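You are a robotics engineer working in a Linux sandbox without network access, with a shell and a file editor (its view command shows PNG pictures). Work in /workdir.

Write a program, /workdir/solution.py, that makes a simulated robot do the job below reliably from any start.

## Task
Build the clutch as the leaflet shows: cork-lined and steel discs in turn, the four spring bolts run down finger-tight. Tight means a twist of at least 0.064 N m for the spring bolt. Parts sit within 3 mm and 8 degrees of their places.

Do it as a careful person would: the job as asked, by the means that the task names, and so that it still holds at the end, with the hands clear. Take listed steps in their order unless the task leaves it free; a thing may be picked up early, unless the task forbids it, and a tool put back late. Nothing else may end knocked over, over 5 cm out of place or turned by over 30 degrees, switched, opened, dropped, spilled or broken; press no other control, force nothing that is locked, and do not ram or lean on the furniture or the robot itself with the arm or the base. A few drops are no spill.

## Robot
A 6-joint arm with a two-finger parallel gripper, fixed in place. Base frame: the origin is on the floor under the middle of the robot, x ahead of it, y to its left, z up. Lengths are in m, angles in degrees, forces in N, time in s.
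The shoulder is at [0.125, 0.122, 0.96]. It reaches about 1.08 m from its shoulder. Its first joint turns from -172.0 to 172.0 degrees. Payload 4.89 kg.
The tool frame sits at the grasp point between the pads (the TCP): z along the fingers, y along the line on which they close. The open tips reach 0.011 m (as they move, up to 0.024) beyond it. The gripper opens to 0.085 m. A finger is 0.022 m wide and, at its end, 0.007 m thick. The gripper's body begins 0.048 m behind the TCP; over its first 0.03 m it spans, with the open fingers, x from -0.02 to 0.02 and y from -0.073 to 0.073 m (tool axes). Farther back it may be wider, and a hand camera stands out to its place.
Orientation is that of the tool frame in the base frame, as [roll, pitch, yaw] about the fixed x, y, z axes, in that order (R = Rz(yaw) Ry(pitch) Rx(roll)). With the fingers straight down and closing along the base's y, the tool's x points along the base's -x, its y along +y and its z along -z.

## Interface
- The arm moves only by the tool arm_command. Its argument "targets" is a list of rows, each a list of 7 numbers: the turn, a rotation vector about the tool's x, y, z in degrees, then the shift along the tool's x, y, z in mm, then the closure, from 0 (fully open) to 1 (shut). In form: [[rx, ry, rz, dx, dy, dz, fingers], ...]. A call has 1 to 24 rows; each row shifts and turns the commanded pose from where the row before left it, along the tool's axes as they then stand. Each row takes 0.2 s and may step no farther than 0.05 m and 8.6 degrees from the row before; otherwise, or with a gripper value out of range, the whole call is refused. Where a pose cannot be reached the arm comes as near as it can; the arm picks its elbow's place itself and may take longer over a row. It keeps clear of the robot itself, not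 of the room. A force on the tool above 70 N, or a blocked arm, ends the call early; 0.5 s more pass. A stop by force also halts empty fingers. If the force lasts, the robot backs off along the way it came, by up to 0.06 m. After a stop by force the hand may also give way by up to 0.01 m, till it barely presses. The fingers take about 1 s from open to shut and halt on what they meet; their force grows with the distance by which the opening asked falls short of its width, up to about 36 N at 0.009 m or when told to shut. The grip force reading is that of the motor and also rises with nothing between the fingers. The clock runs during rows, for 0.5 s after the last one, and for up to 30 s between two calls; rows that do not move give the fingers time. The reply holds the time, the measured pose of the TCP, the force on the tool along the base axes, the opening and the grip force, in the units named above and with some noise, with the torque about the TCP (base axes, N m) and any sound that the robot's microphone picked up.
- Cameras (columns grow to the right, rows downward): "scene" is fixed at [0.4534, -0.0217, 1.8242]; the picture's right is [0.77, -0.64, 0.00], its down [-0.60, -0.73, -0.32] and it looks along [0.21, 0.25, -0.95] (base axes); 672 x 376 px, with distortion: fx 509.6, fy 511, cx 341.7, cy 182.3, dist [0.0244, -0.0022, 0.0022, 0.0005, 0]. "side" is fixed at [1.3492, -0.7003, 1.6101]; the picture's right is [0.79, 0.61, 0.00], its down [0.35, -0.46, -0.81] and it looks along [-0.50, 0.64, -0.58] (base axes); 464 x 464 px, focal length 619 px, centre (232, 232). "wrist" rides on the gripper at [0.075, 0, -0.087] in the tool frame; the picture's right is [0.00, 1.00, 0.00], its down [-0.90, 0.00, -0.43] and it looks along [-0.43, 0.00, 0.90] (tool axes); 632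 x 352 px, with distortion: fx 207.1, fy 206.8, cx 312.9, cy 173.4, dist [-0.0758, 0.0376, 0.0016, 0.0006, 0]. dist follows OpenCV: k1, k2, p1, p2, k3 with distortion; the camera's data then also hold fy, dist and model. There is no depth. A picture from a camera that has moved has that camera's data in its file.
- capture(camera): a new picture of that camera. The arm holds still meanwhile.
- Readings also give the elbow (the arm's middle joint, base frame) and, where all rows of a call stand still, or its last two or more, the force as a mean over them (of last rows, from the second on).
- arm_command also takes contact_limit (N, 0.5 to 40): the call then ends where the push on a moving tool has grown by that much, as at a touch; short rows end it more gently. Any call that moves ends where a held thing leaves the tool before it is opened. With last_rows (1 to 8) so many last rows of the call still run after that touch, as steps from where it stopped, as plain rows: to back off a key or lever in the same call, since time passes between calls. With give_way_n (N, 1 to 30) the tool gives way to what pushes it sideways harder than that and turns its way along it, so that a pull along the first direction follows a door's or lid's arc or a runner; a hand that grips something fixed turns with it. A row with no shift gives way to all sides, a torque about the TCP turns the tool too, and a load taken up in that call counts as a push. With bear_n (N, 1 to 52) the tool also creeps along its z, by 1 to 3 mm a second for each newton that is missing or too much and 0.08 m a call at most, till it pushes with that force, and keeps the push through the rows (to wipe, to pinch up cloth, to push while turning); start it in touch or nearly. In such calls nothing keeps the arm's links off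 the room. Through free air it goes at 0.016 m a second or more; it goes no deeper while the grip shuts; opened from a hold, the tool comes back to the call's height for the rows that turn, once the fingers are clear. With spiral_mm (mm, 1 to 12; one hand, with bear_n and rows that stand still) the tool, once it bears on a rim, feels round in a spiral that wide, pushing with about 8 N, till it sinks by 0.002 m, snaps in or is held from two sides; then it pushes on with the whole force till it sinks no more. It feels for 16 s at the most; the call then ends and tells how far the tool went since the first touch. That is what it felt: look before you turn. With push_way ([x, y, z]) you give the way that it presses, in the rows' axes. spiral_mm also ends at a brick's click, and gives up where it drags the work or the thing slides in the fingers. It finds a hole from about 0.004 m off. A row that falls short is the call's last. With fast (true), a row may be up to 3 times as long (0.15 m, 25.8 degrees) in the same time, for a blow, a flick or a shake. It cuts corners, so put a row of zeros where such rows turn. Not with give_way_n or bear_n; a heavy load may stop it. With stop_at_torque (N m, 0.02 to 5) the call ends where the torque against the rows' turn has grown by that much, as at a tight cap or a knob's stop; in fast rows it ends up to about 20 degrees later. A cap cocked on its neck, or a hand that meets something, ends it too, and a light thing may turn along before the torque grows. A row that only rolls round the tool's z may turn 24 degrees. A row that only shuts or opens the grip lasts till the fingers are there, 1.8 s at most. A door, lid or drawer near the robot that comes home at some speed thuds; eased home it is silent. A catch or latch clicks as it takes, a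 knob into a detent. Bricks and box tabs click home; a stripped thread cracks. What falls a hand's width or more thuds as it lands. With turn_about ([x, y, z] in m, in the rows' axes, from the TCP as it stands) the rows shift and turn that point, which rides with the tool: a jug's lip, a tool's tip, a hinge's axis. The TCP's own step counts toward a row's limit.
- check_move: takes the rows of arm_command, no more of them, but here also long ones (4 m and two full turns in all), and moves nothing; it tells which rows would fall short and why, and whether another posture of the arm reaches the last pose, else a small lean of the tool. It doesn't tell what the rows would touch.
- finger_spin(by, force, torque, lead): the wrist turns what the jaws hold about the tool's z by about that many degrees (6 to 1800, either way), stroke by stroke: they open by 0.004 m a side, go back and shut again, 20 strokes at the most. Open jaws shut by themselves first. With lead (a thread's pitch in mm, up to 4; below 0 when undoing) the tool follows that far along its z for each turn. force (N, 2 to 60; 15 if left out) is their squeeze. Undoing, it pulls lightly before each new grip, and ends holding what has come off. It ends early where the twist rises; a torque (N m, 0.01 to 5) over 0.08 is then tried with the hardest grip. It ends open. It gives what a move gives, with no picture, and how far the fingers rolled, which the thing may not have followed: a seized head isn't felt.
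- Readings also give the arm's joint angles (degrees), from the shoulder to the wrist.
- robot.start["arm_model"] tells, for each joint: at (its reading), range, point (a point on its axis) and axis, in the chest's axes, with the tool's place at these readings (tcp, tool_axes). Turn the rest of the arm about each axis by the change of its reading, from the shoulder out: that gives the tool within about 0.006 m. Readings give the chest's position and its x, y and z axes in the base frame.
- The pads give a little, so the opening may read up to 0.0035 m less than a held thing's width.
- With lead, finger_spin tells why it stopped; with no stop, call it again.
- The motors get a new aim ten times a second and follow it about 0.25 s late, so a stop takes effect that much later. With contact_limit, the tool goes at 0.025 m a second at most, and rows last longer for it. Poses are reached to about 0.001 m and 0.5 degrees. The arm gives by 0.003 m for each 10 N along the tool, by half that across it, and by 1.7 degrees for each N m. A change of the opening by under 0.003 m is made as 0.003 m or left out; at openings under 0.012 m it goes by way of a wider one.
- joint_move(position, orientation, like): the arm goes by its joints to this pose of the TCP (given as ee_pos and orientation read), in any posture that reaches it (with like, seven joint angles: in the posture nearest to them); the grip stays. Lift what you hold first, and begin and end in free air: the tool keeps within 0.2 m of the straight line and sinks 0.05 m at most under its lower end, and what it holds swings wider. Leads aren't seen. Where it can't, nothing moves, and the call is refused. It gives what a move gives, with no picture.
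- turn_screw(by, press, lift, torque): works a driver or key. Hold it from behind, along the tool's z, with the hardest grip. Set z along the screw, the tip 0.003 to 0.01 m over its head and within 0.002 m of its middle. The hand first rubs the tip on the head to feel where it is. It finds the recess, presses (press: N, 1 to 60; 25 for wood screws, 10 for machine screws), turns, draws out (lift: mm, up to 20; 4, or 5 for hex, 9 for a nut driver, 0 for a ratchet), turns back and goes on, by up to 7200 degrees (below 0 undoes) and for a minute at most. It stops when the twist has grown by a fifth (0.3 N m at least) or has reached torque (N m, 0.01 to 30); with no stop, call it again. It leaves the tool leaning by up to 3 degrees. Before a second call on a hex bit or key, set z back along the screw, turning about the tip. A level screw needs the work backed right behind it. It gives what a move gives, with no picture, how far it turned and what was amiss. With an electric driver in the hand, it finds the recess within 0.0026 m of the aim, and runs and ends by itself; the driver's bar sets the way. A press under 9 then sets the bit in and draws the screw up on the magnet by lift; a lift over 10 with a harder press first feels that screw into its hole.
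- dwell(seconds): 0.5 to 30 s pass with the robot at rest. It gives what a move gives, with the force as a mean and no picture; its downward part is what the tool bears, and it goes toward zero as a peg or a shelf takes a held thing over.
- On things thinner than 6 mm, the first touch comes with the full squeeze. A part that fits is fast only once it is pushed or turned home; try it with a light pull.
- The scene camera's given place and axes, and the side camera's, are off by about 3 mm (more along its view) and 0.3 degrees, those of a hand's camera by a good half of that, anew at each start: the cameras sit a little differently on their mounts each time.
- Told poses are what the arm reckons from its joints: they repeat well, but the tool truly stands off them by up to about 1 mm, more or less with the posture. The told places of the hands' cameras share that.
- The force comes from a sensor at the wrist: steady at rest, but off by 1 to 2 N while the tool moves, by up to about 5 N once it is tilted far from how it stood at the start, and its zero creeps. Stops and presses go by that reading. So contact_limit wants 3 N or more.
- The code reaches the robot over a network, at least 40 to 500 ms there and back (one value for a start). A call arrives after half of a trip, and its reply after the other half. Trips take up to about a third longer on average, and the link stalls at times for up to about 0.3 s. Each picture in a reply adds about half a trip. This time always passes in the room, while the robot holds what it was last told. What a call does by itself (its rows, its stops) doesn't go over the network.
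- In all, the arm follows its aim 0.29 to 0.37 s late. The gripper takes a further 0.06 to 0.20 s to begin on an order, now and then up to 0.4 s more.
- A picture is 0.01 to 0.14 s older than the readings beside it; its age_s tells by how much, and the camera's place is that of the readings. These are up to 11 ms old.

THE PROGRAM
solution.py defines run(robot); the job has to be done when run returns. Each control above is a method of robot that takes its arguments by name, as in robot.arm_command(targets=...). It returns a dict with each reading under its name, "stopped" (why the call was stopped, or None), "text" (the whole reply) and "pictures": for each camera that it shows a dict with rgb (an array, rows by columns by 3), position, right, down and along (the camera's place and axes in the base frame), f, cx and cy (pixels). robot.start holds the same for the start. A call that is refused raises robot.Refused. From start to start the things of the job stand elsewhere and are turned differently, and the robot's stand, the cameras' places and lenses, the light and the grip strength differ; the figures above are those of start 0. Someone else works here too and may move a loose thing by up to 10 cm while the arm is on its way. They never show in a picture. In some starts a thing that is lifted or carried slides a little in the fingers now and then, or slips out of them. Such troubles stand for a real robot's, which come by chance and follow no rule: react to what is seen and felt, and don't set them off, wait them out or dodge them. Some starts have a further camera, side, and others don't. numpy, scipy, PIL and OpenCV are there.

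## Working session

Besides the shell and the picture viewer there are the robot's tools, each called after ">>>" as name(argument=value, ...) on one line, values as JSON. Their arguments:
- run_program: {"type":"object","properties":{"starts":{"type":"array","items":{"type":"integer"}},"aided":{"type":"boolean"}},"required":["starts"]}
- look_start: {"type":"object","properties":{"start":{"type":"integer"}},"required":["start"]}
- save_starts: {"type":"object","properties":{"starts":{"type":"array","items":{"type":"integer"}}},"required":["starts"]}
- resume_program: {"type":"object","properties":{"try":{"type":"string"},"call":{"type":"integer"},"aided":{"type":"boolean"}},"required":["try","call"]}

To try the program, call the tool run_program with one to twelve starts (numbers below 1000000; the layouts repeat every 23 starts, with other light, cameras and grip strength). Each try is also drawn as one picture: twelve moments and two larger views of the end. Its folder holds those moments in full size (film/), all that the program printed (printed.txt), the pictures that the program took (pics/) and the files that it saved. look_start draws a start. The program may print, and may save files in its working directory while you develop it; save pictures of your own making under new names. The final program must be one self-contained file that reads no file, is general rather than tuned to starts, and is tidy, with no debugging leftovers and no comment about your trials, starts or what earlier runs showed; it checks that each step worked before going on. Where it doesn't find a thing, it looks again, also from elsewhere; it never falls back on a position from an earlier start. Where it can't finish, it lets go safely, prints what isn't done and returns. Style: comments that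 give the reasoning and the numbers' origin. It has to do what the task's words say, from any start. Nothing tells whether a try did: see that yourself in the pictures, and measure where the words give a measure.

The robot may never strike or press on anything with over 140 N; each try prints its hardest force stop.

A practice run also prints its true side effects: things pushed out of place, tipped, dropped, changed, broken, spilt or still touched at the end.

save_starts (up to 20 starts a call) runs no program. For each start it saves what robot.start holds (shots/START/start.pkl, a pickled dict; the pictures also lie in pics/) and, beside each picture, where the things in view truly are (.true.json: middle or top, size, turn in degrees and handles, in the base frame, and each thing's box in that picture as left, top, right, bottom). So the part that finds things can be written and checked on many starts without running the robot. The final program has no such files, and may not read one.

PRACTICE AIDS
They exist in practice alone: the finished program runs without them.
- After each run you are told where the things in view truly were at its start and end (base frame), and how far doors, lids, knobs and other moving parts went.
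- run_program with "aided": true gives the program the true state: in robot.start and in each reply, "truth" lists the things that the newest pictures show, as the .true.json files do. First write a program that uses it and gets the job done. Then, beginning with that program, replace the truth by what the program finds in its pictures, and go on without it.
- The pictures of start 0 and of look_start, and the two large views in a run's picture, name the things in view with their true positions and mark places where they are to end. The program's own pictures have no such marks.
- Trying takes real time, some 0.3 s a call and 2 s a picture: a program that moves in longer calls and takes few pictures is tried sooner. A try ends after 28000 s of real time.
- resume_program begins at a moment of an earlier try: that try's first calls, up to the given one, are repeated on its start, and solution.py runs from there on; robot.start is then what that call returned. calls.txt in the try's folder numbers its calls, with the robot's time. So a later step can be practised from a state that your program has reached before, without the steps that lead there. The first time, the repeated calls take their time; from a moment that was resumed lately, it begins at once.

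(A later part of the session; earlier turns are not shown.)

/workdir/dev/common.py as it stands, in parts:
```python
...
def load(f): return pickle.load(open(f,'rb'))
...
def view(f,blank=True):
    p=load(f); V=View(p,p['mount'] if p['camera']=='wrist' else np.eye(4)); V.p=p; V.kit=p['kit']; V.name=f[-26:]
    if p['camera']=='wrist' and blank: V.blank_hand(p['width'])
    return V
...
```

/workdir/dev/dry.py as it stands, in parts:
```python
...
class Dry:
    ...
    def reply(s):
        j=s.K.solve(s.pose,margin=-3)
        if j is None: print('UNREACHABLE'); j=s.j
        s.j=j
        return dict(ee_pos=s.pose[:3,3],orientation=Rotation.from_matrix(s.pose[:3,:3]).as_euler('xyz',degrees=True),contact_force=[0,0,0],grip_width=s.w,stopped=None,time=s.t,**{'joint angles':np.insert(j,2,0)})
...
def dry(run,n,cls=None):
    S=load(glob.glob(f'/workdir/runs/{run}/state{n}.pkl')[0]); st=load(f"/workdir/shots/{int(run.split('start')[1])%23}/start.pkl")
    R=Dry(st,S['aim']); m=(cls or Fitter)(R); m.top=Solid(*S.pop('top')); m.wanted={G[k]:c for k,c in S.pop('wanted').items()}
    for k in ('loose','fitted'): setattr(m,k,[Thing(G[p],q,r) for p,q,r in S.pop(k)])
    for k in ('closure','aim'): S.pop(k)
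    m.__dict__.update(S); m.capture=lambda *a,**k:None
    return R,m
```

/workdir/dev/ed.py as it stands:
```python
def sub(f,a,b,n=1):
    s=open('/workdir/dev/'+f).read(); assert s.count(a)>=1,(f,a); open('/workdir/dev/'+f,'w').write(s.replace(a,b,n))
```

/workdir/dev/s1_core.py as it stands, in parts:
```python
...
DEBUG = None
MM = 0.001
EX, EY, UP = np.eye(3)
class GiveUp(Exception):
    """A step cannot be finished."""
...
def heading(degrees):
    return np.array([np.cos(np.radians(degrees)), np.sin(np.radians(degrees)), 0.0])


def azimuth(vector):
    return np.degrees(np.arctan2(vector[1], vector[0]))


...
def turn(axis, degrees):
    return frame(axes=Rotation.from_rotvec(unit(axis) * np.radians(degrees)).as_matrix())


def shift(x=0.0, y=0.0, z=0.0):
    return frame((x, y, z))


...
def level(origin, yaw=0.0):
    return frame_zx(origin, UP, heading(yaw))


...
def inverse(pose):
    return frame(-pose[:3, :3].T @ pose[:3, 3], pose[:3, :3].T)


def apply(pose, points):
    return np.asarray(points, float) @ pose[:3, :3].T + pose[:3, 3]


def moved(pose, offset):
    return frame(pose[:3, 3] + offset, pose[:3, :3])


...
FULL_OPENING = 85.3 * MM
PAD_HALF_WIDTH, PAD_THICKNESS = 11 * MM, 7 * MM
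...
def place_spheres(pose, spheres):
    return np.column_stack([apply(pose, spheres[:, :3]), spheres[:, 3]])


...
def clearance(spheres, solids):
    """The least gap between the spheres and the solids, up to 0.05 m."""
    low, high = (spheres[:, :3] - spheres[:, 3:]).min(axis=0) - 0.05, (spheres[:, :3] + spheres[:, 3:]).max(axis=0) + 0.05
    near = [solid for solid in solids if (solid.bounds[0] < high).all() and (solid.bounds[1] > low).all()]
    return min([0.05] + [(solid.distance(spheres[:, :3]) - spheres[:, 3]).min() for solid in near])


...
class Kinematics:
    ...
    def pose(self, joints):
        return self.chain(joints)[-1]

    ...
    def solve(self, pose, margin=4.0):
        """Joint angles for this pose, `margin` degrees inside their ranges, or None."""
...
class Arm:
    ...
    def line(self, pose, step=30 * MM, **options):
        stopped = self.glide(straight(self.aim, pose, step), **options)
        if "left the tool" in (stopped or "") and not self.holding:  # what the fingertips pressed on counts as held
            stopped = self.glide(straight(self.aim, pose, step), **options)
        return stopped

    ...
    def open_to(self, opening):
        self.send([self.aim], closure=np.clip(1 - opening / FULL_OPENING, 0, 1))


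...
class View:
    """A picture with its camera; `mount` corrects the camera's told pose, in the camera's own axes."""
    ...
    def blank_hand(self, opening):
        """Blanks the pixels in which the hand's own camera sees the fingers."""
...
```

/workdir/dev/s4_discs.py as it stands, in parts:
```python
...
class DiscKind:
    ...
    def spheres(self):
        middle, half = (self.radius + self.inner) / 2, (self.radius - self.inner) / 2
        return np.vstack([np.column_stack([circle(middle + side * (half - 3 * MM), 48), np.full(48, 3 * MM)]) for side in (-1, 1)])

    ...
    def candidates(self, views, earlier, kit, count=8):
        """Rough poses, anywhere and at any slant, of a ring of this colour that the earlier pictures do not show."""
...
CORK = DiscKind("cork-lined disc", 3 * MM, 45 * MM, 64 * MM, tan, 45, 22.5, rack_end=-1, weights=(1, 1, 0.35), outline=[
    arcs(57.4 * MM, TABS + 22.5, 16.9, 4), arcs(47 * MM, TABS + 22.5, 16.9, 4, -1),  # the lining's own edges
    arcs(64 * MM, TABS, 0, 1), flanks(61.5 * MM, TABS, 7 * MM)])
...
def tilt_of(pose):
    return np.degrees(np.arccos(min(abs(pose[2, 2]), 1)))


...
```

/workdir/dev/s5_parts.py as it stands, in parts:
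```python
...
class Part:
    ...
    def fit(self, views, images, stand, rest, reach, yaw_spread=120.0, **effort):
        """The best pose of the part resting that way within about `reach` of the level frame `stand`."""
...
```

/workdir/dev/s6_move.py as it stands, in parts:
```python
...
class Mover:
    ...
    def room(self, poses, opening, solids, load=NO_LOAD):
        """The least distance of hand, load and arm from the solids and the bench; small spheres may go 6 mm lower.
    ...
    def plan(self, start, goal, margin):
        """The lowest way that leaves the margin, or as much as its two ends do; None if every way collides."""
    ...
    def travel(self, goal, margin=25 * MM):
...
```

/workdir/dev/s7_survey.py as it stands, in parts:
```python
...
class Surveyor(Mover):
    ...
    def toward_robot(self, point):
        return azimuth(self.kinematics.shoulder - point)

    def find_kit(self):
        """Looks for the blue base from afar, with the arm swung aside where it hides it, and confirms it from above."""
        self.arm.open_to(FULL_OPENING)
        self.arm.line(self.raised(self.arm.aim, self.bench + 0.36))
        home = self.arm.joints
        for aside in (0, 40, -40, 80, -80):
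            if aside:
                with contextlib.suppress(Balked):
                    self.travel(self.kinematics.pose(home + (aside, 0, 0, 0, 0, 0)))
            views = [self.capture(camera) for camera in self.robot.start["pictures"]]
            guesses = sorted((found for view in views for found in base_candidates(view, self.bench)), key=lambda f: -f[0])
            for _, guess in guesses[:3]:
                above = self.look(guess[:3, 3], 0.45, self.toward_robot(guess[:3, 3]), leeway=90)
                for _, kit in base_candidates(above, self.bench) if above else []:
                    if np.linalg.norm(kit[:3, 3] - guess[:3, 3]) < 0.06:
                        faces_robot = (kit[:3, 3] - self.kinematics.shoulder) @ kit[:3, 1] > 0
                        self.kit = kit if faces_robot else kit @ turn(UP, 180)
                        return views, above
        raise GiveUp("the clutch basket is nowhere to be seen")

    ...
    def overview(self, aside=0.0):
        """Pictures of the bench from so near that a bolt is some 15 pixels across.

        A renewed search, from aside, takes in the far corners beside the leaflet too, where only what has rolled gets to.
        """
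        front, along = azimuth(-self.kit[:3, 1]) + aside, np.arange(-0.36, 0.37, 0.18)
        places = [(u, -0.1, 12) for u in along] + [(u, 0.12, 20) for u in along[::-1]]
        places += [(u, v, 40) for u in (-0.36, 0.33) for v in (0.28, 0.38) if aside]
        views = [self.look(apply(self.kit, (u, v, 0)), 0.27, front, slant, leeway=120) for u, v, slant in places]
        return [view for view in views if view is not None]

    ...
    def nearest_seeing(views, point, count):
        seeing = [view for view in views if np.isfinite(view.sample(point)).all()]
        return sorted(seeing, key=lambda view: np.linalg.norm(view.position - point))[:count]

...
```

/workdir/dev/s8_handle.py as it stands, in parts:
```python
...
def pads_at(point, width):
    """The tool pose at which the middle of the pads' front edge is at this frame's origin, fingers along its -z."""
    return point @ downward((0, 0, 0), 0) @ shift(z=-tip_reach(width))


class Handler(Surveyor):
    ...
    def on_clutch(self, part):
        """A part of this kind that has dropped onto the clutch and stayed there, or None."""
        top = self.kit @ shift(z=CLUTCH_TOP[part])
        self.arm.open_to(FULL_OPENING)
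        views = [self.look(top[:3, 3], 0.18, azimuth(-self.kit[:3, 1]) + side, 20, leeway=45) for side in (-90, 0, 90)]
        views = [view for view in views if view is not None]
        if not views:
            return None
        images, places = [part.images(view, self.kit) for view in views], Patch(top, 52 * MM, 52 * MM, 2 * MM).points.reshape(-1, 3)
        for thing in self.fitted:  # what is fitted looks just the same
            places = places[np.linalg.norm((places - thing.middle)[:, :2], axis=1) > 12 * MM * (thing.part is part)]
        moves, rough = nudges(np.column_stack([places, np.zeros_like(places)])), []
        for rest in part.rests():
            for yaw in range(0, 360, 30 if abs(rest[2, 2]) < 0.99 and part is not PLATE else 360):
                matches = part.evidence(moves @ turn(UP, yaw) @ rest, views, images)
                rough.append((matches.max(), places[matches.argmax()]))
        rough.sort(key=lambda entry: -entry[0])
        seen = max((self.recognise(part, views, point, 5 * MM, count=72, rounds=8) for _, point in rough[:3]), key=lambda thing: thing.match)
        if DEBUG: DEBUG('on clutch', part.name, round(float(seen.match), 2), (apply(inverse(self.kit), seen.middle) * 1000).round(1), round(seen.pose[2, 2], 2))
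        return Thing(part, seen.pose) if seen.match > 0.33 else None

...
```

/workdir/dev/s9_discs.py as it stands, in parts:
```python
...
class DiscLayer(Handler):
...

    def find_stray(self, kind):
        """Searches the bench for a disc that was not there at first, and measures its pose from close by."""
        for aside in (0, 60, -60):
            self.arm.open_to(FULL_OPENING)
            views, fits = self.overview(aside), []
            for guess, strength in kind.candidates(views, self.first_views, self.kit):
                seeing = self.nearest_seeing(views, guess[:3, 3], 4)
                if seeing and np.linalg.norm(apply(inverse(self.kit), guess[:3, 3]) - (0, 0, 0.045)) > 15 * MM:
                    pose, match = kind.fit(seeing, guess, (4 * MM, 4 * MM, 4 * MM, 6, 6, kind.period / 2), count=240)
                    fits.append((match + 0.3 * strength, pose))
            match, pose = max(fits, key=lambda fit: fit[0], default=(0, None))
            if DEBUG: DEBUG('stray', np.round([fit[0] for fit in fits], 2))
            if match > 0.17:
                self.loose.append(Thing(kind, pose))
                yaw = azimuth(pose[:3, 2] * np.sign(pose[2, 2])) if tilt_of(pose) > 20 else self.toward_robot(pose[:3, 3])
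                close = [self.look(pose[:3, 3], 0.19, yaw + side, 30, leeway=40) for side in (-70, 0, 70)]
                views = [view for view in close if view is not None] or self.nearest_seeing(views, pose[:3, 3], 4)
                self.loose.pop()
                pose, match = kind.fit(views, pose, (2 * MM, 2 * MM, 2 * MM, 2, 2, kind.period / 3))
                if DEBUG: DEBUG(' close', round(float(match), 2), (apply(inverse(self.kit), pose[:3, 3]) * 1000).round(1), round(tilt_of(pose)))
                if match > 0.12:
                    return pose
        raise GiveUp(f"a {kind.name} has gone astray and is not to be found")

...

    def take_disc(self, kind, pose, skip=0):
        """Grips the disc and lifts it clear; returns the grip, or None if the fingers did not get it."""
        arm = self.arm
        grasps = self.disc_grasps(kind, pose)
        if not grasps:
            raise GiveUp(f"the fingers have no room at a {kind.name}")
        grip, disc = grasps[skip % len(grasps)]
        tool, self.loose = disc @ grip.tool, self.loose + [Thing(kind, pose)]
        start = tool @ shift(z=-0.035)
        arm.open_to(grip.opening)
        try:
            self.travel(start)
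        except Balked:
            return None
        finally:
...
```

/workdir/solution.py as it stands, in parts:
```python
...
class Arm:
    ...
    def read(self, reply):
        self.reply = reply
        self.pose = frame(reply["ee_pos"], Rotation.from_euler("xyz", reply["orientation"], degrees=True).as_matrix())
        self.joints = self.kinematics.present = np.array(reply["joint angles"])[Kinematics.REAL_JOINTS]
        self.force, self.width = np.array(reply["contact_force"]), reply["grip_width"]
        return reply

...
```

View /tmp/a.png

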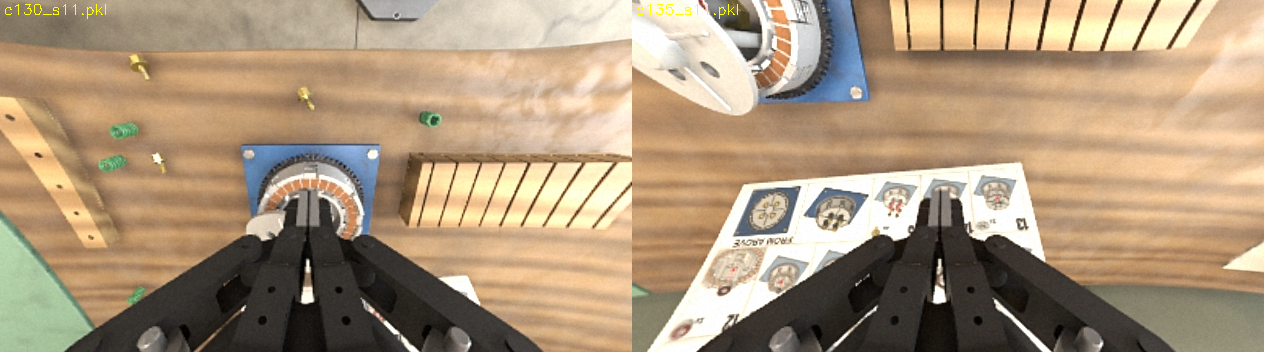

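```bash
cd /workdir/dev; python3 - <<'E'
from ed import sub
sub('s7_survey.py','''        places += [(u, v, 40) for u in (-0.36, 0.33) for v in (0.28, 0.38) if aside]
''','''        places += [(u, v, 40) for u in (-0.36, 0.33) for v in (0.28, 0.38) if aside]
        self.arm.open_to(FULL_OPENING)
''')
sub('s9_discs.py','''            self.arm.open_to(FULL_OPENING)
            views, fits = self.overview(aside), []''','''            views, fits = self.overview(aside), []''')
sub('s8_handle.py','seen.match > 0.33 else','seen.match > 0.36 else')
sub('s9_discs.py','''    def take_disc(self, kind, pose, skip=0):''','''    def drag_disc(self, kind, pose):
        """Hooks a corner of the shut fingertips into a disc that no grip gets at, and draws it 10 cm toward the robot."""
        arm, solids, ring = self.arm, self.solids(), place_spheres(pose, kind.spheres())
        arm.open_to(0)
        for aside, lean in itertools.product((0, 25, -25, 50, -50, 75, -75), (30, 45, 55)):
            yaw = self.toward_robot(pose[:3, 3]) + aside
            corner = np.r_[pose[:2, 3], self.bench] + (kind.inner - 15 * MM) * heading(yaw)
            tool = pads_at(level(corner, yaw + 180) @ turn(EY, -lean), 0) @ shift(x=PAD_HALF_WIDTH)
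            way = [moved(tool, far * heading(yaw) + 4 * MM * UP) for far in np.linspace(0, 0.115, 6)]
            above = moved(tool, 0.025 * UP)
            if self.room(way, 0, solids, place_spheres(inverse(tool), ring)) > 1 * MM and self.plan(arm.aim, above, 15 * MM):
                self.travel(above, 15 * MM)
                arm.line(moved(tool, -6 * MM * UP), step=2 * MM, contact_limit=4)
                if DEBUG: DEBUG('drag', aside, lean, ((arm.pose - tool)[:3, 3] * 1000).round(1))
                arm.line(moved(arm.aim, 0.115 * heading(yaw)), step=5 * MM, contact_limit=15)
                arm.line(moved(arm.aim, 0.04 * UP), step=10 * MM)
                return
        raise GiveUp(f"a {kind.name} lies where the fingers cannot get at it")

    def take_disc(self, kind, pose, skip=0):''')
sub('s9_discs.py','''        if not grasps:
            raise GiveUp(f"the fingers have no room at a {kind.name}")
''','''        if not grasps:
            return self.drag_disc(kind, pose)
''')
E
cat dry.py t_dry.py; cat ../runs/058_start95/out.txt | tail -14 | cut -c1-200; cat ../runs/058_start95/states.txt; tail -3 ../runs/058_start95/calls.txt | cut -c1-150; sed -n '/^class Kinematics/,/^class Arm/p' s1_core.py
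```

```text
from common import *
import common
G=common.__dict__
class Dry:
    """kinematic stand-in: follows rows exactly, grips what it is told to"""
    Refused=RuntimeError
    def __init__(s,start,pose):
        s.start=dict(start); s.K=Kinematics(start); s.pose=pose; s.w=.0853; s.grip=0; s.t=0; s.n=0; s.trace=[]; s.start.update(s.reply())
    def reply(s):
        j=s.K.solve(s.pose,margin=-3)
        if j is None: print('UNREACHABLE'); j=s.j
        s.j=j
        return dict(ee_pos=s.pose[:3,3],orientation=Rotation.from_matrix(s.pose[:3,:3]).as_euler('xyz',degrees=True),contact_force=[0,0,0],grip_width=s.w,stopped=None,time=s.t,**{'joint angles':np.insert(j,2,0)})
    def arm_command(s,targets,**k):
        for r in targets:
            assert np.linalg.norm(r[3:6])<50.01 and np.linalg.norm(r[:3])<8.61,r
            s.pose=s.pose@nudge(np.r_[np.array(r[3:6])*MM,np.radians(r[:3])]); s.w=max(.0853*(1-r[6]),s.grip); s.t+=.2; s.trace.append(s.pose)
        s.t+=.5; return s.reply()
def dry(run,n,cls=None):
    S=load(glob.glob(f'/workdir/runs/{run}/state{n}.pkl')[0]); st=load(f"/workdir/shots/{int(run.split('start')[1])%23}/start.pkl")
    R=Dry(st,S['aim']); m=(cls or Fitter)(R); m.top=Solid(*S.pop('top')); m.wanted={G[k]:c for k,c in S.pop('wanted').items()}
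    for k in ('loose','fitted'): setattr(m,k,[Thing(G[p],q,r) for p,q,r in S.pop(k)])
    for k in ('closure','aim'): S.pop(k)
    m.__dict__.update(S); m.capture=lambda *a,**k:None
    return R,m
from dry import *
def test(run):
    R,m=dry(run,0); out=[]
    for i,kind in enumerate(PACK):
        slot=(min if kind is CORK else max)(s for s in m.racked if (s>0)==(kind is STEEL)); m.racked.remove(slot)
        P=m.rack@shift(slot*RACK_PITCH,0,RACK_CENTRE)@turn(EY,-90)@turn(UP,kind.plain[0]); R.grip=kind.thickness
        g=m.take_disc(kind,P); t=R.t; k=len(R.trace); tl=round(tilt_of(R.pose@m.held.pose)); hold=m.held.pose; j0=m.arm.joints
        try: m.lay_in(kind,g)
        except GiveUp as e: out.append(str(e)[:12]); m.forget_load(); m.arm.line(moved(m.arm.aim,.1*UP)); continue
        tr=np.array([apply(inverse(m.kit),(p@hold)[:3,3]) for p in R.trace[k:-14]])*1000
        out.append((tl,round(m.arm.joints[4]),int(tr[:,2].max()),int(tr[:,1].min()),int(tr[:,1].max()))); R.grip=0
        m.arm.open_to(FULL_OPENING); m.look(apply(m.kit,(0,0,HUB_TOP)),.16,azimuth(-m.kit[:3,1]),0)
    print(run,out)
for r in sys.argv[1:]: test(r)
  ring [0.07 0.07 0.04 0.   0.  ]
  ring [0.06 0.04 0.07 0.   0.  ]
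see False
   T [ 0.6 -0.2 41.3] 0 135
rack -2 0.1 [ -0.9  -0.7 -23.6   6.4  -2.9   3.3]
stray [0.21 0.21 0.21 0.13 0.28 0.19 0.12 0.13]
 close 0.24 [-386.7  368.9   74.1] 28
take True -0.38 0.0 [-0.9 -0.7 -0.5]
rack -2 0.29 [ -0.7   0.1 -30.3  -0.3   0.4 -44.5]
stray [0.21 0.2  0.16 0.27 0.12 0.27 0.1  0.1 ]
 close 0.09 [-400.4  406.8   27.2] 4
stray [0.39 0.33 0.27 0.23 0.35 0.36 0.12 0.24]
 close 0.22 [-400.9  449.7    1.7] 1
END GiveUp('the fingers have no room at a cork-lined disc') 
0 76.8
1 159.8
2 230.4
3 303.3
4 345.7
250 505.2 s arm_command
251 506.2 s arm_command
252 506.3 s capture
class Kinematics:
    """Closed-form model of the six-joint arm, elbow up, with its lengths read from the robot's own model."""

    REAL_JOINTS = [0, 1, 3, 4, 5, 6]  # the third of the seven readings never moves

    def __init__(self, start):
        model = start["arm_model"]
        points, axes = (np.array(model[key])[self.REAL_JOINTS] for key in ("point", "axis"))
        self.limits = np.array(model["range"], float)[self.REAL_JOINTS]
        # By check_move, the arm meets the robot's body when swung or leant back farther, and itself when folded more.
        self.limits[0], self.limits[1, 0], self.limits[4, 1] = (-106, 106), -15, 149
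        self.present = self.limits.mean(axis=1)  # the arm's own joint angles, which are allowed whatever the limits say
        self.shoulder = np.array([*points[0, :2], points[1, 2]]) + start["chest position"]
        side = axes[1]
        self.upper, self.fore = (np.linalg.norm(np.cross(points[k + 1] - points[k], side)) for k in (1, 2))
        self.offset = (points[4] - points[0]) @ side
        self.wrist = (points[3] - points[5]) @ axes[4]
        self.tool = (model["tcp"] - points[4]) @ axes[5]

    def chain(self, joints):
        """The elbow, the first wrist joint, the wrist's corner, its centre, and the tool's pose."""
        base, lift, bend, pitch, swing, roll = np.radians(joints)
        ahead, side = np.array([np.cos(base), np.sin(base), 0]), np.array([-np.sin(base), np.cos(base), 0])
        elbow = self.shoulder + self.upper * (np.sin(lift) * ahead + np.cos(lift) * UP)
        first = elbow + self.fore * (np.sin(lift + bend) * ahead + np.cos(lift + bend) * UP)
        slope = lift + bend - pitch
        link, normal = np.cos(slope) * ahead - np.sin(slope) * UP, np.sin(slope) * ahead + np.cos(slope) * UP
        corner = first + self.offset * side
        centre = corner + self.wrist * link
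        z_axis, across = np.cos(swing) * side - np.sin(swing) * normal, np.cos(swing) * normal + np.sin(swing) * side
        x_axis, y_axis = -np.cos(roll) * link + np.sin(roll) * across, np.sin(roll) * link + np.cos(roll) * across
        pose = frame(centre + self.tool * z_axis, np.column_stack([x_axis, y_axis, z_axis]))
        return elbow, first, corner, centre, pose

    def pose(self, joints):
        return self.chain(joints)[-1]

    def link_spheres(self, joints):
        """Spheres that cover the forearm (the first six) and the wrist."""
        elbow, first, corner, centre, _ = self.chain(joints)
        parts = [(elbow, first, 6, 0.055), (first, corner, 3, 0.06), (corner, centre, 3, 0.06)]
        return np.vstack([np.column_stack([np.linspace(a, b, n), np.full(n, r)]) for a, b, n, r in parts])

    def solve(self, pose, margin=4.0):
        """Joint angles for this pose, `margin` degrees inside their ranges, or None."""
        z_axis = pose[:3, 2]
        centre = pose[:3, 3] - self.tool * z_axis - self.shoulder
        if np.hypot(*centre[:2]) < 1.5 * self.offset:
            return None
        base = np.arctan2(centre[1], centre[0]) - np.arcsin(self.offset / np.hypot(*centre[:2]))
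        ahead, side = np.array([np.cos(base), np.sin(base), 0]), np.array([-np.sin(base), np.cos(base), 0])
        swing = np.arccos(np.clip(z_axis @ side, -1, 1))
        if np.sin(swing) < 0.17:  # within 10 degrees of the wrist's singular posture
            return None
        normal = (np.cos(swing) * side - z_axis) / np.sin(swing)
        slope = np.arctan2(normal @ ahead, normal[2])
        link = np.cos(slope) * ahead - np.sin(slope) * UP
        out, high = (centre - self.wrist * link) @ ahead, (centre - self.wrist * link)[2]
        cosine = (out ** 2 + high ** 2 - self.upper ** 2 - self.fore ** 2) / (2 * self.upper * self.fore)
        if abs(cosine) > np.cos(np.radians(8 + margin)):  # a nearly straight elbow follows poorly
            return None
        bend = np.arccos(cosine)
        lift = np.arctan2(out, high) - np.arctan2(self.fore * np.sin(bend), self.upper + self.fore * cosine)
        roll = np.arctan2(pose[:3, 1] @ link, -pose[:3, 0] @ link)
        joints = np.degrees([base, lift, bend, lift + bend - slope, swing, roll])
        low, high = np.minimum(self.limits[:, 0] + margin, self.present - 1), np.maximum(self.limits[:, 1] - margin, self.present + 1)
        return joints if ((low < joints) & (joints < high)).all() else None


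class Arm:
```

```bash
cd /workdir/dev; sed -i "s#^STATE=.*#STATE='/workdir/runs/058_start95/state4.pkl'#; s/^ONLY=.*/ONLY=1/" x_all.py; ./build.sh x_base.py x_all.py; python3 -c "import ast;ast.parse(open('/workdir/solution.py').read())"; cat build.sh
```

```text
2236 ../solution.py
#!/bin/bash
cd /workdir/dev; cat s[0-9]*_*.py "$@" > ../solution.py; python3 -m py_compile ../solution.py && wc -l ../solution.py
```

>>> resume_program(try="058_start95", call=252, aided=true)

```text
start 95: the program ran to its end; ended at 749 s after 143 calls; force stops 0; side effects: none; picture: runs/059_start95/film.png
truly, at the start (base frame, m): cork-lined disc middle [0.392, 0.534, 0.819], turned 45.0 degrees; steel disc middle [0.499, 0.428, 0.818], turned 135.0 degrees; cork-lined disc middle [0.414, 0.513, 0.819], turned 45.0 degrees; steel disc middle [0.52, 0.406, 0.818], turned 135.0 degrees; cork-lined disc middle [0.435, 0.491, 0.819], turned 45.0 degrees; steel disc middle [0.541, 0.385, 0.818], turned 135.0 degrees; cork-lined disc middle [0.456, 0.47, 0.819], turned 45.0 degrees; steel disc middle [0.562, 0.364, 0.818], turned -45.0 degrees; cork-lined disc middle [0.477, 0.449, 0.819], turned 45.0 degrees; push piece middle [0.951, 0.131, 0.765], turned 33.0 degrees; release bearing middle [0.54, 0.227, 0.754], turned -77.0 degrees; pressure plate middle [0.824, 0.201, 0.76], turned 82.0 degrees; clutch spring middle [0.564, 0.153, 0.763], turned 49.0 degrees; clutch spring middle [1.041, 0.109, 0.763], turned 46.0 degrees; clutch spring middle [0.771, 0.1, 0.763], turned 70.0 degrees; clutch spring middle [0.669, 0.108, 0.763], turned -133.0 degrees
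truly, at the end (base frame, m): cork-lined disc middle [0.682, 0.273, 0.786], turned 90.0 degrees; steel disc middle [0.499, 0.428, 0.818], turned 135.0 degrees; cork-lined disc middle [0.682, 0.272, 0.791], turned 90.0 degrees; steel disc middle [0.52, 0.406, 0.818], turned 135.0 degrees; cork-lined disc middle [0.718, 0.874, 0.752], turned -110.0 degrees; steel disc middle [0.682, 0.272, 0.793], turned 106.0 degrees; cork-lined disc middle [0.456, 0.47, 0.819], turned 45.0 degrees; steel disc middle [0.682, 0.272, 0.788], turned 105.0 degrees; cork-lined disc middle [0.477, 0.449, 0.819], turned 45.0 degrees; push piece middle [0.951, 0.131, 0.765], turned 33.0 degrees; release bearing middle [0.54, 0.227, 0.754], turned -77.0 degrees; pressure plate middle [0.824, 0.201, 0.76], turned 82.0 degrees; clutch spring middle [0.564, 0.153, 0.763], turned 49.0 degrees; clutch spring middle [1.041, 0.109, 0.763], turned 46.0 degrees; clutch spring middle [0.771, 0.1, 0.763], turned 70.0 degrees; clutch spring middle [0.669, 0.108, 0.763], turned -133.0 degrees
```

```bash
cd /workdir/dev; cat ../runs/059_start95/out.txt | cut -c1-200 | tail -30
```

```text
== 4 disc 5 of the pack (cork-lined disc) 0 506 1
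rack -2 0.3 [  0.9  -0.7 -29.5   0.9   0.1 -45. ]
stray [0.2  0.19 0.27 0.17 0.16 0.11 0.12 0.18]
 close 0.23 [-401.5  410.9   25.8] 4
take False -0.72 0.0 [-0.1  0.1  4.7]
rack -2 0.15 [ -0.1  -2.1 -27.3   2.9  -3.7  90.4]
stray [0.21 0.21 0.19 0.27 0.27 0.12 0.11 0.11]
 close 0.32 [-385.1  375.2   67.9] 27
take True -0.36 0.0 [ 0.1  0.3 -0.3]
rack -2 0.3 [ -0.   -0.6 -30.6  -0.2  -0.1 -89.4]
stray [0.21 0.19 0.27 0.1  0.18 0.08 0.18 0.25]
 close 0.23 [-402.2  408.1   27.9] 4
take False -0.71 0.0 [-0.4 -0.2  3.6]
rack -2 0.3 [ -0.8   0.1 -31.1   0.1   0.5 -45.1]
stray [0.21 0.2  0.15 0.15 0.26 0.25 0.12 0.25]
 close -0.13 [-360.7  271.4  122.3] 27
stray [0.36 0.32 0.29 0.29 0.37 0.21 0.15 0.25]
 close 0.22 [-401.   449.7    1.3] 0
END GiveUp('a cork-lined disc lies where the fingers cannot get at it') 
```

View /workdir/runs/059_start95/film.png

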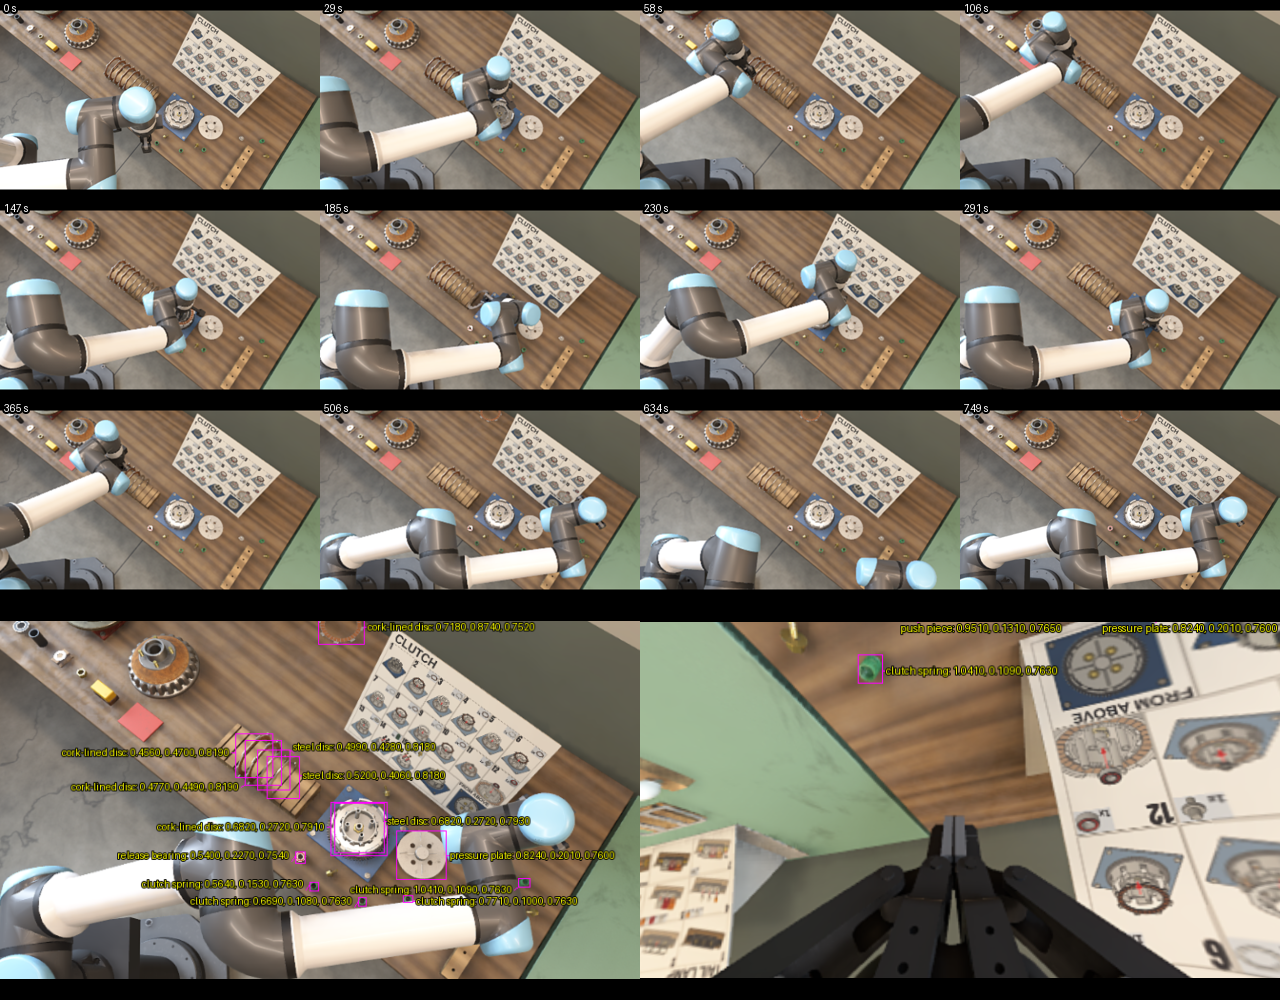

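```bash
cd /workdir/dev; cat s4_discs.py | sed -n 1,150p; cat > t_y.py <<'E'
from dry import *
np.set_printoptions(suppress=True,precision=3)
R,m=dry('058_start95',4); m.racked.discard(-2); kind=CORK
pose=m.kit@shift(-.401,.4497,.0015); print(m.kinematics.shoulder,pose[:3,3],np.linalg.norm((pose[:3,3]-m.kinematics.shoulder)[:2]))
solids, ring = m.solids(), place_spheres(pose, kind.spheres())
for aside, lean in itertools.product((0, 25, -25, 50, -50, 75, -75), (30, 45, 55)):
    yaw = m.toward_robot(pose[:3, 3]) + aside
    corner = np.r_[pose[:2, 3], m.bench] + (kind.inner - 15 * MM) * heading(yaw)
    tool = pads_at(level(corner, yaw + 180) @ turn(EY, -lean), 0) @ shift(x=PAD_HALF_WIDTH)
    way = [moved(tool, far * heading(yaw) + 4 * MM * UP) for far in np.linspace(0, 0.115, 6)]
    print(aside,lean,m.kinematics.solve(tool,margin=2),m.room(way,0,solids),m.room(way, 0, solids, place_spheres(inverse(tool), ring)))
E
python3 t_y.py
```

```text
# ---------------------------------------------------------------- seeing discs
# A disc's frame has z along its axis and x through a tab (cork) or a tooth (steel): it fits the basket when it
# lies parallel to the kit's frame, or turned from it by whole periods.

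DISC_RADIUS, WALL_RADIUS, SPLINE_RADIUS = 58.3 * MM, 60 * MM, 44 * MM


def arcs(radius, middles, half_angle, count, outward=1):
    """Rows of x, y and the outward normal's x, y along arcs of a circle."""
    angles = np.radians(np.add.outer(middles, np.linspace(-half_angle, half_angle, count))).ravel()
    directions = np.column_stack([np.cos(angles), np.sin(angles)])
    return np.hstack([radius * directions, outward * directions])


def flanks(radius, middles, half_width, outward=1):
    """The same on both sides of tabs or notches."""
    return np.array([[*(radius * heading(a) + side * half_width * heading(a + 90))[:2], *outward * side * heading(a + 90)[:2]]
                     for a in middles for side in (-1, 1)])


class DiscKind:
    """Its tabs or teeth repeat every `period` degrees; `rack_end` is the end of the rack, along x, at which it stands."""

    def __init__(self, name, thickness, inner, radius, colour, period, plain, rack_end, weights, outline):
        self.colour, self.weights, self.rack_end = colour, np.float32(weights), rack_end
        self.name, self.thickness, self.inner, self.radius, self.period = name, thickness, inner, radius, period
        self.berth = 12 * MM
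        self.plain = np.arange(plain, 360, period)  # directions in which the rim suits the fingers
        self.outline = np.vstack(outline)

    def features(self, view):
        """Cork stands out by its colour, steel mostly by its brightness."""
        return np.dstack([feature(view.rgb) for feature in (yellowness, blueness, brightness)]) * self.weights

    def middle(self, pose):
        return pose[:3, 3]

    def solids(self, pose):
        return [Solid(pose @ shift(z=-self.thickness / 2), self.radius, self.radius, self.thickness, self.radius, self.inner)]

    def spheres(self):
        middle, half = (self.radius + self.inner) / 2, (self.radius - self.inner) / 2
        return np.vstack([np.column_stack([circle(middle + side * (half - 3 * MM), 48), np.full(48, 3 * MM)]) for side in (-1, 1)])

    def evidence(self, poses, views, images, floor=0.0):
        """For each pose, how much of the outline is marked by an edge: 0 by chance, 0.15 to 0.4 on a disc.

        In an image with one channel, only edges count on whose inner side the values are higher. What lies under
        the height `floor` is taken to be hidden.
        """
        across, axis = poses[:, :3, :2].transpose(0, 2, 1), poses[:, None, :3, 2]
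        points, normals = poses[:, None, :3, 3] + self.outline[:, :2] @ across, self.outline[:, 2:] @ across
        tangents, total = np.cross(axis, normals) * MM, 0
        for view, image in zip(views, images):
            sight = points - view.position
            face = -np.sign((sight * axis).sum(-1))  # the lining shows on the near face
            if self is STEEL:  # bare steel shows best where it stands against what is behind it
                face = face * np.sign((sight * normals).sum(-1))
            edge = points + axis * face[..., None] * self.thickness / 2
            pixels = view.project(edge)
            along = view.project(edge + tangents) - pixels
            step = along[..., ::-1] * (1, -1) / (np.linalg.norm(along, axis=-1, keepdims=True) + 1e-9)
            step *= np.sign(((view.project(edge + normals * MM) - pixels) * step).sum(-1, keepdims=True))
            rise = read_pixels(image, pixels - step) - read_pixels(image, pixels + step)
            contrast = np.linalg.norm(rise, axis=-1) if image.ndim == 3 else np.maximum(rise, 0)
            total = total + np.nan_to_num(contrast / (contrast + 0.12) - (0.3 if image.ndim == 3 else 0.15))
        shown = points[..., 2] > floor
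        return (total * shown).sum(axis=1) / np.maximum(shown.sum(axis=1), 1) / len(views)

    def fit(self, views, guess, spread, images=None, penalty=None, floor=0.0, **effort):
        """The best pose near the guess, `spread` being the doubt in m and degrees along the guess's own axes."""
        images = images or [self.features(view) for view in views]

        def score(rows):
            poses = guess @ nudges(rows)
            return self.evidence(poses, views, images, floor) - (0 if penalty is None else penalty(poses))

        row, value = search(score, np.zeros(6), np.r_[spread[:3], np.radians(spread[3:])], **effort)
        return guess @ nudge(row), value

    def candidates(self, views, earlier, kit, count=8):
        """Rough poses, anywhere and at any slant, of a ring of this colour that the earlier pictures do not show."""
        def colour_in_space(views):
            colours = [self.colour(*np.moveaxis(wood_relative(view, kit), -1, 0)) for view in views]
            return known_mean([view.sample(points, colour) for view, colour in zip(views, colours)], 1.0)

        def score(poses):
            ring, inside, outside = (poses[:, None, :3, 3] + circle(radius, 24) @ poses[:, :3, :3].transpose(0, 2, 1)
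                                     for radius in (51 * MM, 33 * MM, 70 * MM))
            on, within, without = (ndimage.map_coordinates(volume, np.moveaxis(np.abs(places - low), -1, 0) / cell, order=1)
                                   for places in (ring, inside, outside))
            return (on - (within + without) / 2).mean(axis=1) + 20 * np.minimum(ring[..., 2].min(axis=1), 0)

        cell, low = 4 * MM, np.array([-0.55, -0.26, 0.0])
        cells = low + cell * np.moveaxis(np.indices((260, 196, 34)), 0, -1)
        points = apply(kit, cells).astype(np.float32)
        volume = np.maximum(colour_in_space(views) - colour_in_space(earlier), 0)
        random, weight = np.random.default_rng(0), (volume.ravel().astype(float) + 1e-6) ** 4
        on_ring = cells.reshape(-1, 3)[random.choice(weight.size, 80000, p=weight / weight.sum())]
        poses = nudges(np.hstack([on_ring, Rotation.from_quat(random.normal(size=(len(on_ring), 4))).as_rotvec()]))
        poses[::4] = nudges(np.hstack([on_ring[::4], np.outer(random.uniform(0, 2 * np.pi, len(on_ring[::4])), UP)]))  # lying flat
        poses = poses @ shift(x=-51 * MM)
        scores, found = score(poses), []
        for _ in range(count):
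            guess = poses[np.argmax(scores)]
            spread = np.array([4 * MM, 4 * MM, 4 * MM, 0.1, 0.1, 0])
            row, value = search(lambda rows: score(guess @ nudges(rows)), np.zeros(6), spread, count=120, rounds=8)
            found.append((kit @ guess @ nudge(row), value))
            alike = np.abs(poses[:, :3, 2] @ guess[:3, 2]) > 0.95
            scores[alike & (np.linalg.norm((poses - guess)[:, :3, 3], axis=1) < 25 * MM)] = -1
        return found


TABS, TEETH = np.arange(0, 360, 45), np.arange(0, 360, 30)
CORK = DiscKind("cork-lined disc", 3 * MM, 45 * MM, 64 * MM, tan, 45, 22.5, rack_end=-1, weights=(1, 1, 0.35), outline=[
    arcs(57.4 * MM, TABS + 22.5, 16.9, 4), arcs(47 * MM, TABS + 22.5, 16.9, 4, -1),  # the lining's own edges
    arcs(64 * MM, TABS, 0, 1), flanks(61.5 * MM, TABS, 7 * MM)])
STEEL = DiscKind("steel disc", 2 * MM, 41 * MM, DISC_RADIUS, grey, 30, 0, rack_end=1, weights=(0, 1, 1), outline=[
    arcs(DISC_RADIUS, TEETH, 12, 5), arcs(41 * MM, TEETH, 0, 1, -1), arcs(45 * MM, TEETH + 15, 0, 1, -1),
    flanks(43 * MM, TEETH + 15, 5 * MM, -1)])
PACK = [CORK, STEEL] * 4 + [CORK]  # from the floor up, as the leaflet shows


def seat_height(index):
    return BASKET_FLOOR + sum(kind.thickness for kind in PACK[:index]) + PACK[index].thickness / 2


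def tilt_of(pose):
    return np.degrees(np.arccos(min(abs(pose[2, 2]), 1)))


def disc_in_basket(views, kit, index):
    """The pose of this disc of the pack in the kit's frame, None if it is not there, and whether that is its seat.

    A disc that is not on its seat is wedged aslant on the hub, which takes about 10 degrees, or lies on top.
    """
    kind, seat, images = PACK[index], seat_height(index), []
    for view in views:
        # Steel is lighter than the wall's shaded face; the wall's own rim has its light side outward.
        image = kind.features(view) if kind is CORK else brightness(view.rgb)
        if kind is STEEL:
            image[view.cover([apply(kit, np.vstack([circle(SPLINE_RADIUS + MM, 24, z) for z in (HUB_TOP, seat)]))])] = np.nan
        images.append(image)

    def unlikely(poses):
        """By how much the disc would cut into the discs below or into the wall, or hang in the air."""
        rim = inverse(kit) @ poses @ np.column_stack([circle(DISC_RADIUS, 24), np.ones(24)]).T
        into_wall = np.minimum(np.hypot(rim[:, 0], rim[:, 1]) - WALL_RADIUS - 0.5 * MM, BASKET_TOP - rim[:, 2])
[ 0.06 -0.    0.96] [0.718 0.874 0.751] 1.0939609241207002
0 30 None -1.0 -1.0
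0 45 None -1.0 -1.0
0 55 None -1.0 -1.0
25 30 None -1.0 -1.0
25 45 None -1.0 -1.0
25 55 [ 37.64   92.848  12.135 152.386  57.936 153.983] -0.017205020190791905 -0.017205020190791905
-25 30 None -1.0 -1.0
-25 45 None -1.0 -1.0
-25 55 None -1.0 -1.0
50 30 None -1.0 -1.0
50 45 None -1.0 -1.0
50 55 None -1.0 -1.0
-50 30 None -1.0 -1.0
-50 45 None -1.0 -1.0
-50 55 None -1.0 -1.0
75 30 None -1.0 -1.0
75 45 None -1.0 -1.0
75 55 None -1.0 -1.0
-75 30 None -1.0 -1.0
-75 45 None -1.0 -1.0
-75 55 None -1.0 -1.0
```

```bash
cd /workdir/dev; sed -i 's/(kind.inner - 15 \* MM)/(52*MM)/; s/(30, 45, 55)/(30,45,50,55,60,65)/; s/(0, 25, -25, 50, -50, 75, -75)/(0,15,-15,30,-30)/' t_y.py; python3 t_y.py | grep -v None
```

```text
[ 0.06 -0.    0.96] [0.718 0.874 0.751] 1.0939609241207002
15 45 [ 40.244  81.868  29.206 152.571  70.749 159.559] -0.030530753204096137 -0.030530753204096137
15 50 [ 39.727  81.816  32.902 161.094  68.698 160.902] -0.05261019423329157 -0.05261019423329157
15 55 [ 39.241  82.667  34.869 168.91   66.76  162.501] -0.057064523518725055 -0.057064523518725055
15 60 [ 38.794  84.28   35.324 176.112  64.972 164.361] -0.0530917645032958 -0.0530917645032958
15 65 [ 38.394  86.605  34.295 182.685  63.368 166.477] -0.058793307374107616 -0.058793307374107616
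-15 45 [  48.15    83.238   26.871  154.661   97.132 -172.812] -0.03402275727869866 -0.03402275727869866
30 45 [ 37.072  88.642  13.391 136.835  59.446 143.82 ] 0.004599677425421819 0.004599677425421819
30 50 [ 36.303  87.432  19.373 146.047  56.095 145.671] -0.0031973729436482815 -0.0031973729436482815
30 55 [ 35.587  88.036  21.777 153.816  52.882 148.001] -0.019955696190824594 -0.019955696190824594
30 60 [ 34.932  89.948  21.591 160.693  49.861 150.867] -0.04603483920570345 -0.04603483920570345
30 65 [ 34.35   93.261  18.53  166.556  47.099 154.32 ] -0.07152438578885414 -0.07152438578885414
-30 55 [  52.889   93.249   11.918  156.252  114.063 -161.779] -0.022292319672327997 -0.022292319672327997
-30 60 [  53.332   95.666   10.488  162.385  115.904 -163.716] -0.026341308123981267 -0.026341308123981267
```

```bash
cd /workdir/dev; python3 - <<'E'
from ed import sub
sub('s9_discs.py','''    def find_stray(self, kind):''','''    def grounded(self, kind, pose, view):
        """Seen from one side only, a ring can seem to hang in the air. It then lies on the bench, along the same sight line."""
        spheres = place_spheres(pose, kind.spheres())
        if min(clearance(spheres, self.solids()), spheres[:, 2].min() - self.bench) < 10 * MM:
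            return pose
        sight = pose[:3, 3] - view.position
        return level(view.position + sight * (self.bench + kind.thickness / 2 - view.position[2]) / sight[2], azimuth(pose[:3, 0]))

    def find_stray(self, kind):''')
sub('s9_discs.py','''                    pose, match = kind.fit(seeing, guess, (4 * MM,''','''                    guess = self.grounded(kind, guess, seeing[0])
                    pose, match = kind.fit(seeing, guess, (4 * MM,''')
sub('s9_discs.py','''        """Hooks a corner of the shut fingertips into a disc that no grip gets at, and draws it 10 cm toward the robot."""''',
'''        """Presses a corner of the shut pads on the near side of a disc that no grip gets at, and draws it 12 cm closer."""''')
sub('s9_discs.py','''itertools.product((0, 25, -25, 50, -50, 75, -75), (30, 45, 55))''','''itertools.product(sorted(range(-75, 76, 15), key=abs), (30, 40, 45, 50))''')
sub('s9_discs.py','''            corner = np.r_[pose[:2, 3], self.bench] + (kind.inner - 15 * MM) * heading(yaw)
''','''            corner = pose[:3, 3] + 51 * MM * heading(yaw) + kind.thickness / 2 * UP
''')
sub('s9_discs.py','np.linspace(0, 0.115, 6)','np.linspace(0, 0.12, 6)')
sub('s9_discs.py','''                arm.line(moved(arm.aim, 0.115 * heading(yaw)), step=5 * MM, contact_limit=15)
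''','''                arm.line(moved(arm.aim, -1 * MM * UP))
                arm.line(moved(arm.aim, 0.12 * heading(yaw)), step=5 * MM, contact_limit=25)
                if DEBUG: DEBUG(' dragged', arm.reply['stopped'], arm.force)
''')
E
cat > t_y.py <<'E'
from dry import *
np.set_printoptions(suppress=True,precision=2)
def V(p):
    v=View(p,p['mount']); v.blank_hand(p['width']); return v
R,m=dry('058_start95',4); m.racked.discard(-2); kind=CORK
m.first_views=[V(p) for p in map(load,sorted(glob.glob('/workdir/runs/058_start95/c*_find.pkl'))) if 'overview' in p['who']]
P=[load(f) for f in sorted(glob.glob('/workdir/runs/059_start95/c*.pkl'))]
groups=[list(g) for k,g in itertools.groupby(P,lambda p:'overview' in p['who']) if k]
for g in groups:
    views=[V(p) for p in g][:14]; fits=[]
    for guess,strength in kind.candidates(views,m.first_views,m.kit):
        seeing=m.nearest_seeing(views,guess[:3,3],4)
        if seeing:
            g2=m.grounded(kind,guess,seeing[0]); pose,match=kind.fit(seeing,g2,(4*MM,4*MM,4*MM,6,6,kind.period/2),count=240)
            fits.append((round(match+.3*strength,2),len(seeing),g2 is not guess,(apply(inverse(m.kit),pose[:3,3])*1000).round().tolist(),round(tilt_of(pose))))
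    print(len(g),sorted(fits)[::-1][:4])
E
python3 t_y.py
```

```text
9 [(np.float64(0.34), 1, True, [-401.0, 450.0, 2.0], 0), (np.float64(0.21), 2, True, [-365.0, 525.0, -9.0], 28), (np.float64(0.2), 2, True, [-415.0, 490.0, 9.0], 28), (np.float64(0.2), 2, True, [-420.0, 500.0, 7.0], 28)]
9 [(np.float64(0.34), 1, True, [-401.0, 454.0, 0.0], 0), (np.float64(0.21), 2, True, [-401.0, 449.0, 3.0], 1), (np.float64(0.21), 2, False, [-400.0, 449.0, 3.0], 1), (np.float64(0.21), 2, False, [-400.0, 448.0, 3.0], 1)]
9 [(np.float64(0.34), 1, True, [-401.0, 450.0, 2.0], 1), (np.float64(0.25), 1, False, [-402.0, 387.0, 38.0], 56), (np.float64(0.21), 2, False, [-400.0, 449.0, 3.0], 1), (np.float64(0.2), 2, True, [-401.0, 452.0, 1.0], 1)]
9 [(np.float64(0.21), 2, True, [-322.0, 482.0, 11.0], 28), (np.float64(0.21), 2, True, [-364.0, 483.0, 13.0], 28), (np.float64(0.21), 2, True, [-400.0, 451.0, 2.0], 1), (np.float64(0.2), 2, True, [-400.0, 491.0, 7.0], 25)]
12 [(np.float64(0.37), 2, False, [-400.0, 448.0, 3.0], 0), (np.float64(0.36), 4, False, [-401.0, 449.0, 1.0], 0), (np.float64(0.32), 4, False, [-400.0, 449.0, 2.0], 1), (np.float64(0.29), 4, True, [-401.0, 450.0, 1.0], 0)]
```

```bash
cd /workdir/dev; ./build.sh x_base.py x_all.py
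```

```text
2247 ../solution.py
```

>>> resume_program(try="058_start95", call=252, aided=true)

```text
start 95: the program ran to its end; ended at 694 s after 95 calls; force stops 0; side effects: none; picture: runs/060_start95/film.png
truly, at the start (base frame, m): cork-lined disc middle [0.392, 0.534, 0.819], turned 45.0 degrees; steel disc middle [0.499, 0.428, 0.818], turned 135.0 degrees; cork-lined disc middle [0.414, 0.513, 0.819], turned 45.0 degrees; steel disc middle [0.52, 0.406, 0.818], turned 135.0 degrees; cork-lined disc middle [0.435, 0.491, 0.819], turned 45.0 degrees; steel disc middle [0.541, 0.385, 0.818], turned 135.0 degrees; cork-lined disc middle [0.456, 0.47, 0.819], turned 45.0 degrees; steel disc middle [0.562, 0.364, 0.818], turned -45.0 degrees; cork-lined disc middle [0.477, 0.449, 0.819], turned 45.0 degrees; push piece middle [0.951, 0.131, 0.765], turned 33.0 degrees; release bearing middle [0.54, 0.227, 0.754], turned -77.0 degrees; pressure plate middle [0.824, 0.201, 0.76], turned 82.0 degrees; clutch spring middle [0.564, 0.153, 0.763], turned 49.0 degrees; clutch spring middle [1.041, 0.109, 0.763], turned 46.0 degrees; clutch spring middle [0.771, 0.1, 0.763], turned 70.0 degrees; clutch spring middle [0.669, 0.108, 0.763], turned -133.0 degrees
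truly, at the end (base frame, m): cork-lined disc middle [0.682, 0.273, 0.786], turned 90.0 degrees; steel disc middle [0.499, 0.428, 0.818], turned 135.0 degrees; cork-lined disc middle [0.682, 0.272, 0.791], turned 90.0 degrees; steel disc middle [0.52, 0.406, 0.818], turned 135.0 degrees; cork-lined disc middle [0.682, 0.272, 0.796], turned 135.0 degrees; steel disc middle [0.682, 0.272, 0.793], turned 106.0 degrees; cork-lined disc middle [0.456, 0.47, 0.819], turned 45.0 degrees; cork-lined disc middle [0.477, 0.449, 0.819], turned 45.0 degrees; push piece middle [0.951, 0.131, 0.765], turned 33.0 degrees; release bearing middle [0.54, 0.227, 0.754], turned -77.0 degrees; pressure plate middle [0.824, 0.201, 0.76], turned 82.0 degrees; clutch spring middle [0.564, 0.153, 0.763], turned 49.0 degrees; clutch spring middle [1.041, 0.109, 0.763], turned 46.0 degrees; clutch spring middle [0.771, 0.1, 0.763], turned 70.0 degrees; clutch spring middle [0.669, 0.108, 0.763], turned -133.0 degrees; spring bolt middle [1.043, 0.043, 0.76], turned -7.0 degrees
```

```bash
cd /workdir/dev; cat ../runs/060_start95/out.txt | cut -c1-200 | tail -30
```

```text
== 4 disc 5 of the pack (cork-lined disc) 0 506 0
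rack -2 0.31 [ -0.9  -0.  -31.3   0.   -0.    0.1]
stray [0.21 0.2  0.16 0.35 0.27 0.31 0.21 0.2 ]
 close 0.13 [-400.   450.     1.9] 0
drag 30 45 [-0.2 -0.1  0.3]
 dragged None [0.2 2.1 3.5]
rack -2 0.12 [ -0.3  -0.7 -25.9   5.6  -3.5  43.6]
stray [0.23 0.2  0.12 0.18 0.2  0.11 0.08 0.21]
 close 0.37 [-328.4  356.3    1.8] 0
take False -0.67 0.0168 [ 1.1 -0.8  1.2]
LOST
  ring [0.14 0.16 0.43 0.37 0.67]
  ring [0.11 0.16 0.42 0.25 0.68]
see False [-8.3 -3.4 63.9] 4 -179
   T [-7.9 -3.  63.3] 4 188
shuffle 8.0 None -1.0 [0.9 1.6 3.3]
  ring [0.15 0.26 0.43 0.36 0.69]
  ring [0.11 0.16 0.42 0.41 0.69]
see False [-6.5 -3.6 63.6] 4 179
   T [-6.4 -3.  63.3] 4 187
shuffle 6.5 None -2.0 [0.9 0.2 0.4]
  ring [0.43 0.25 0.17 0.68 0.69]
see True [ 0.5 -0.2 46. ] 0 -180
   T [ 0.6 -0.2 46.3] 0 180
DONE 694 20
```

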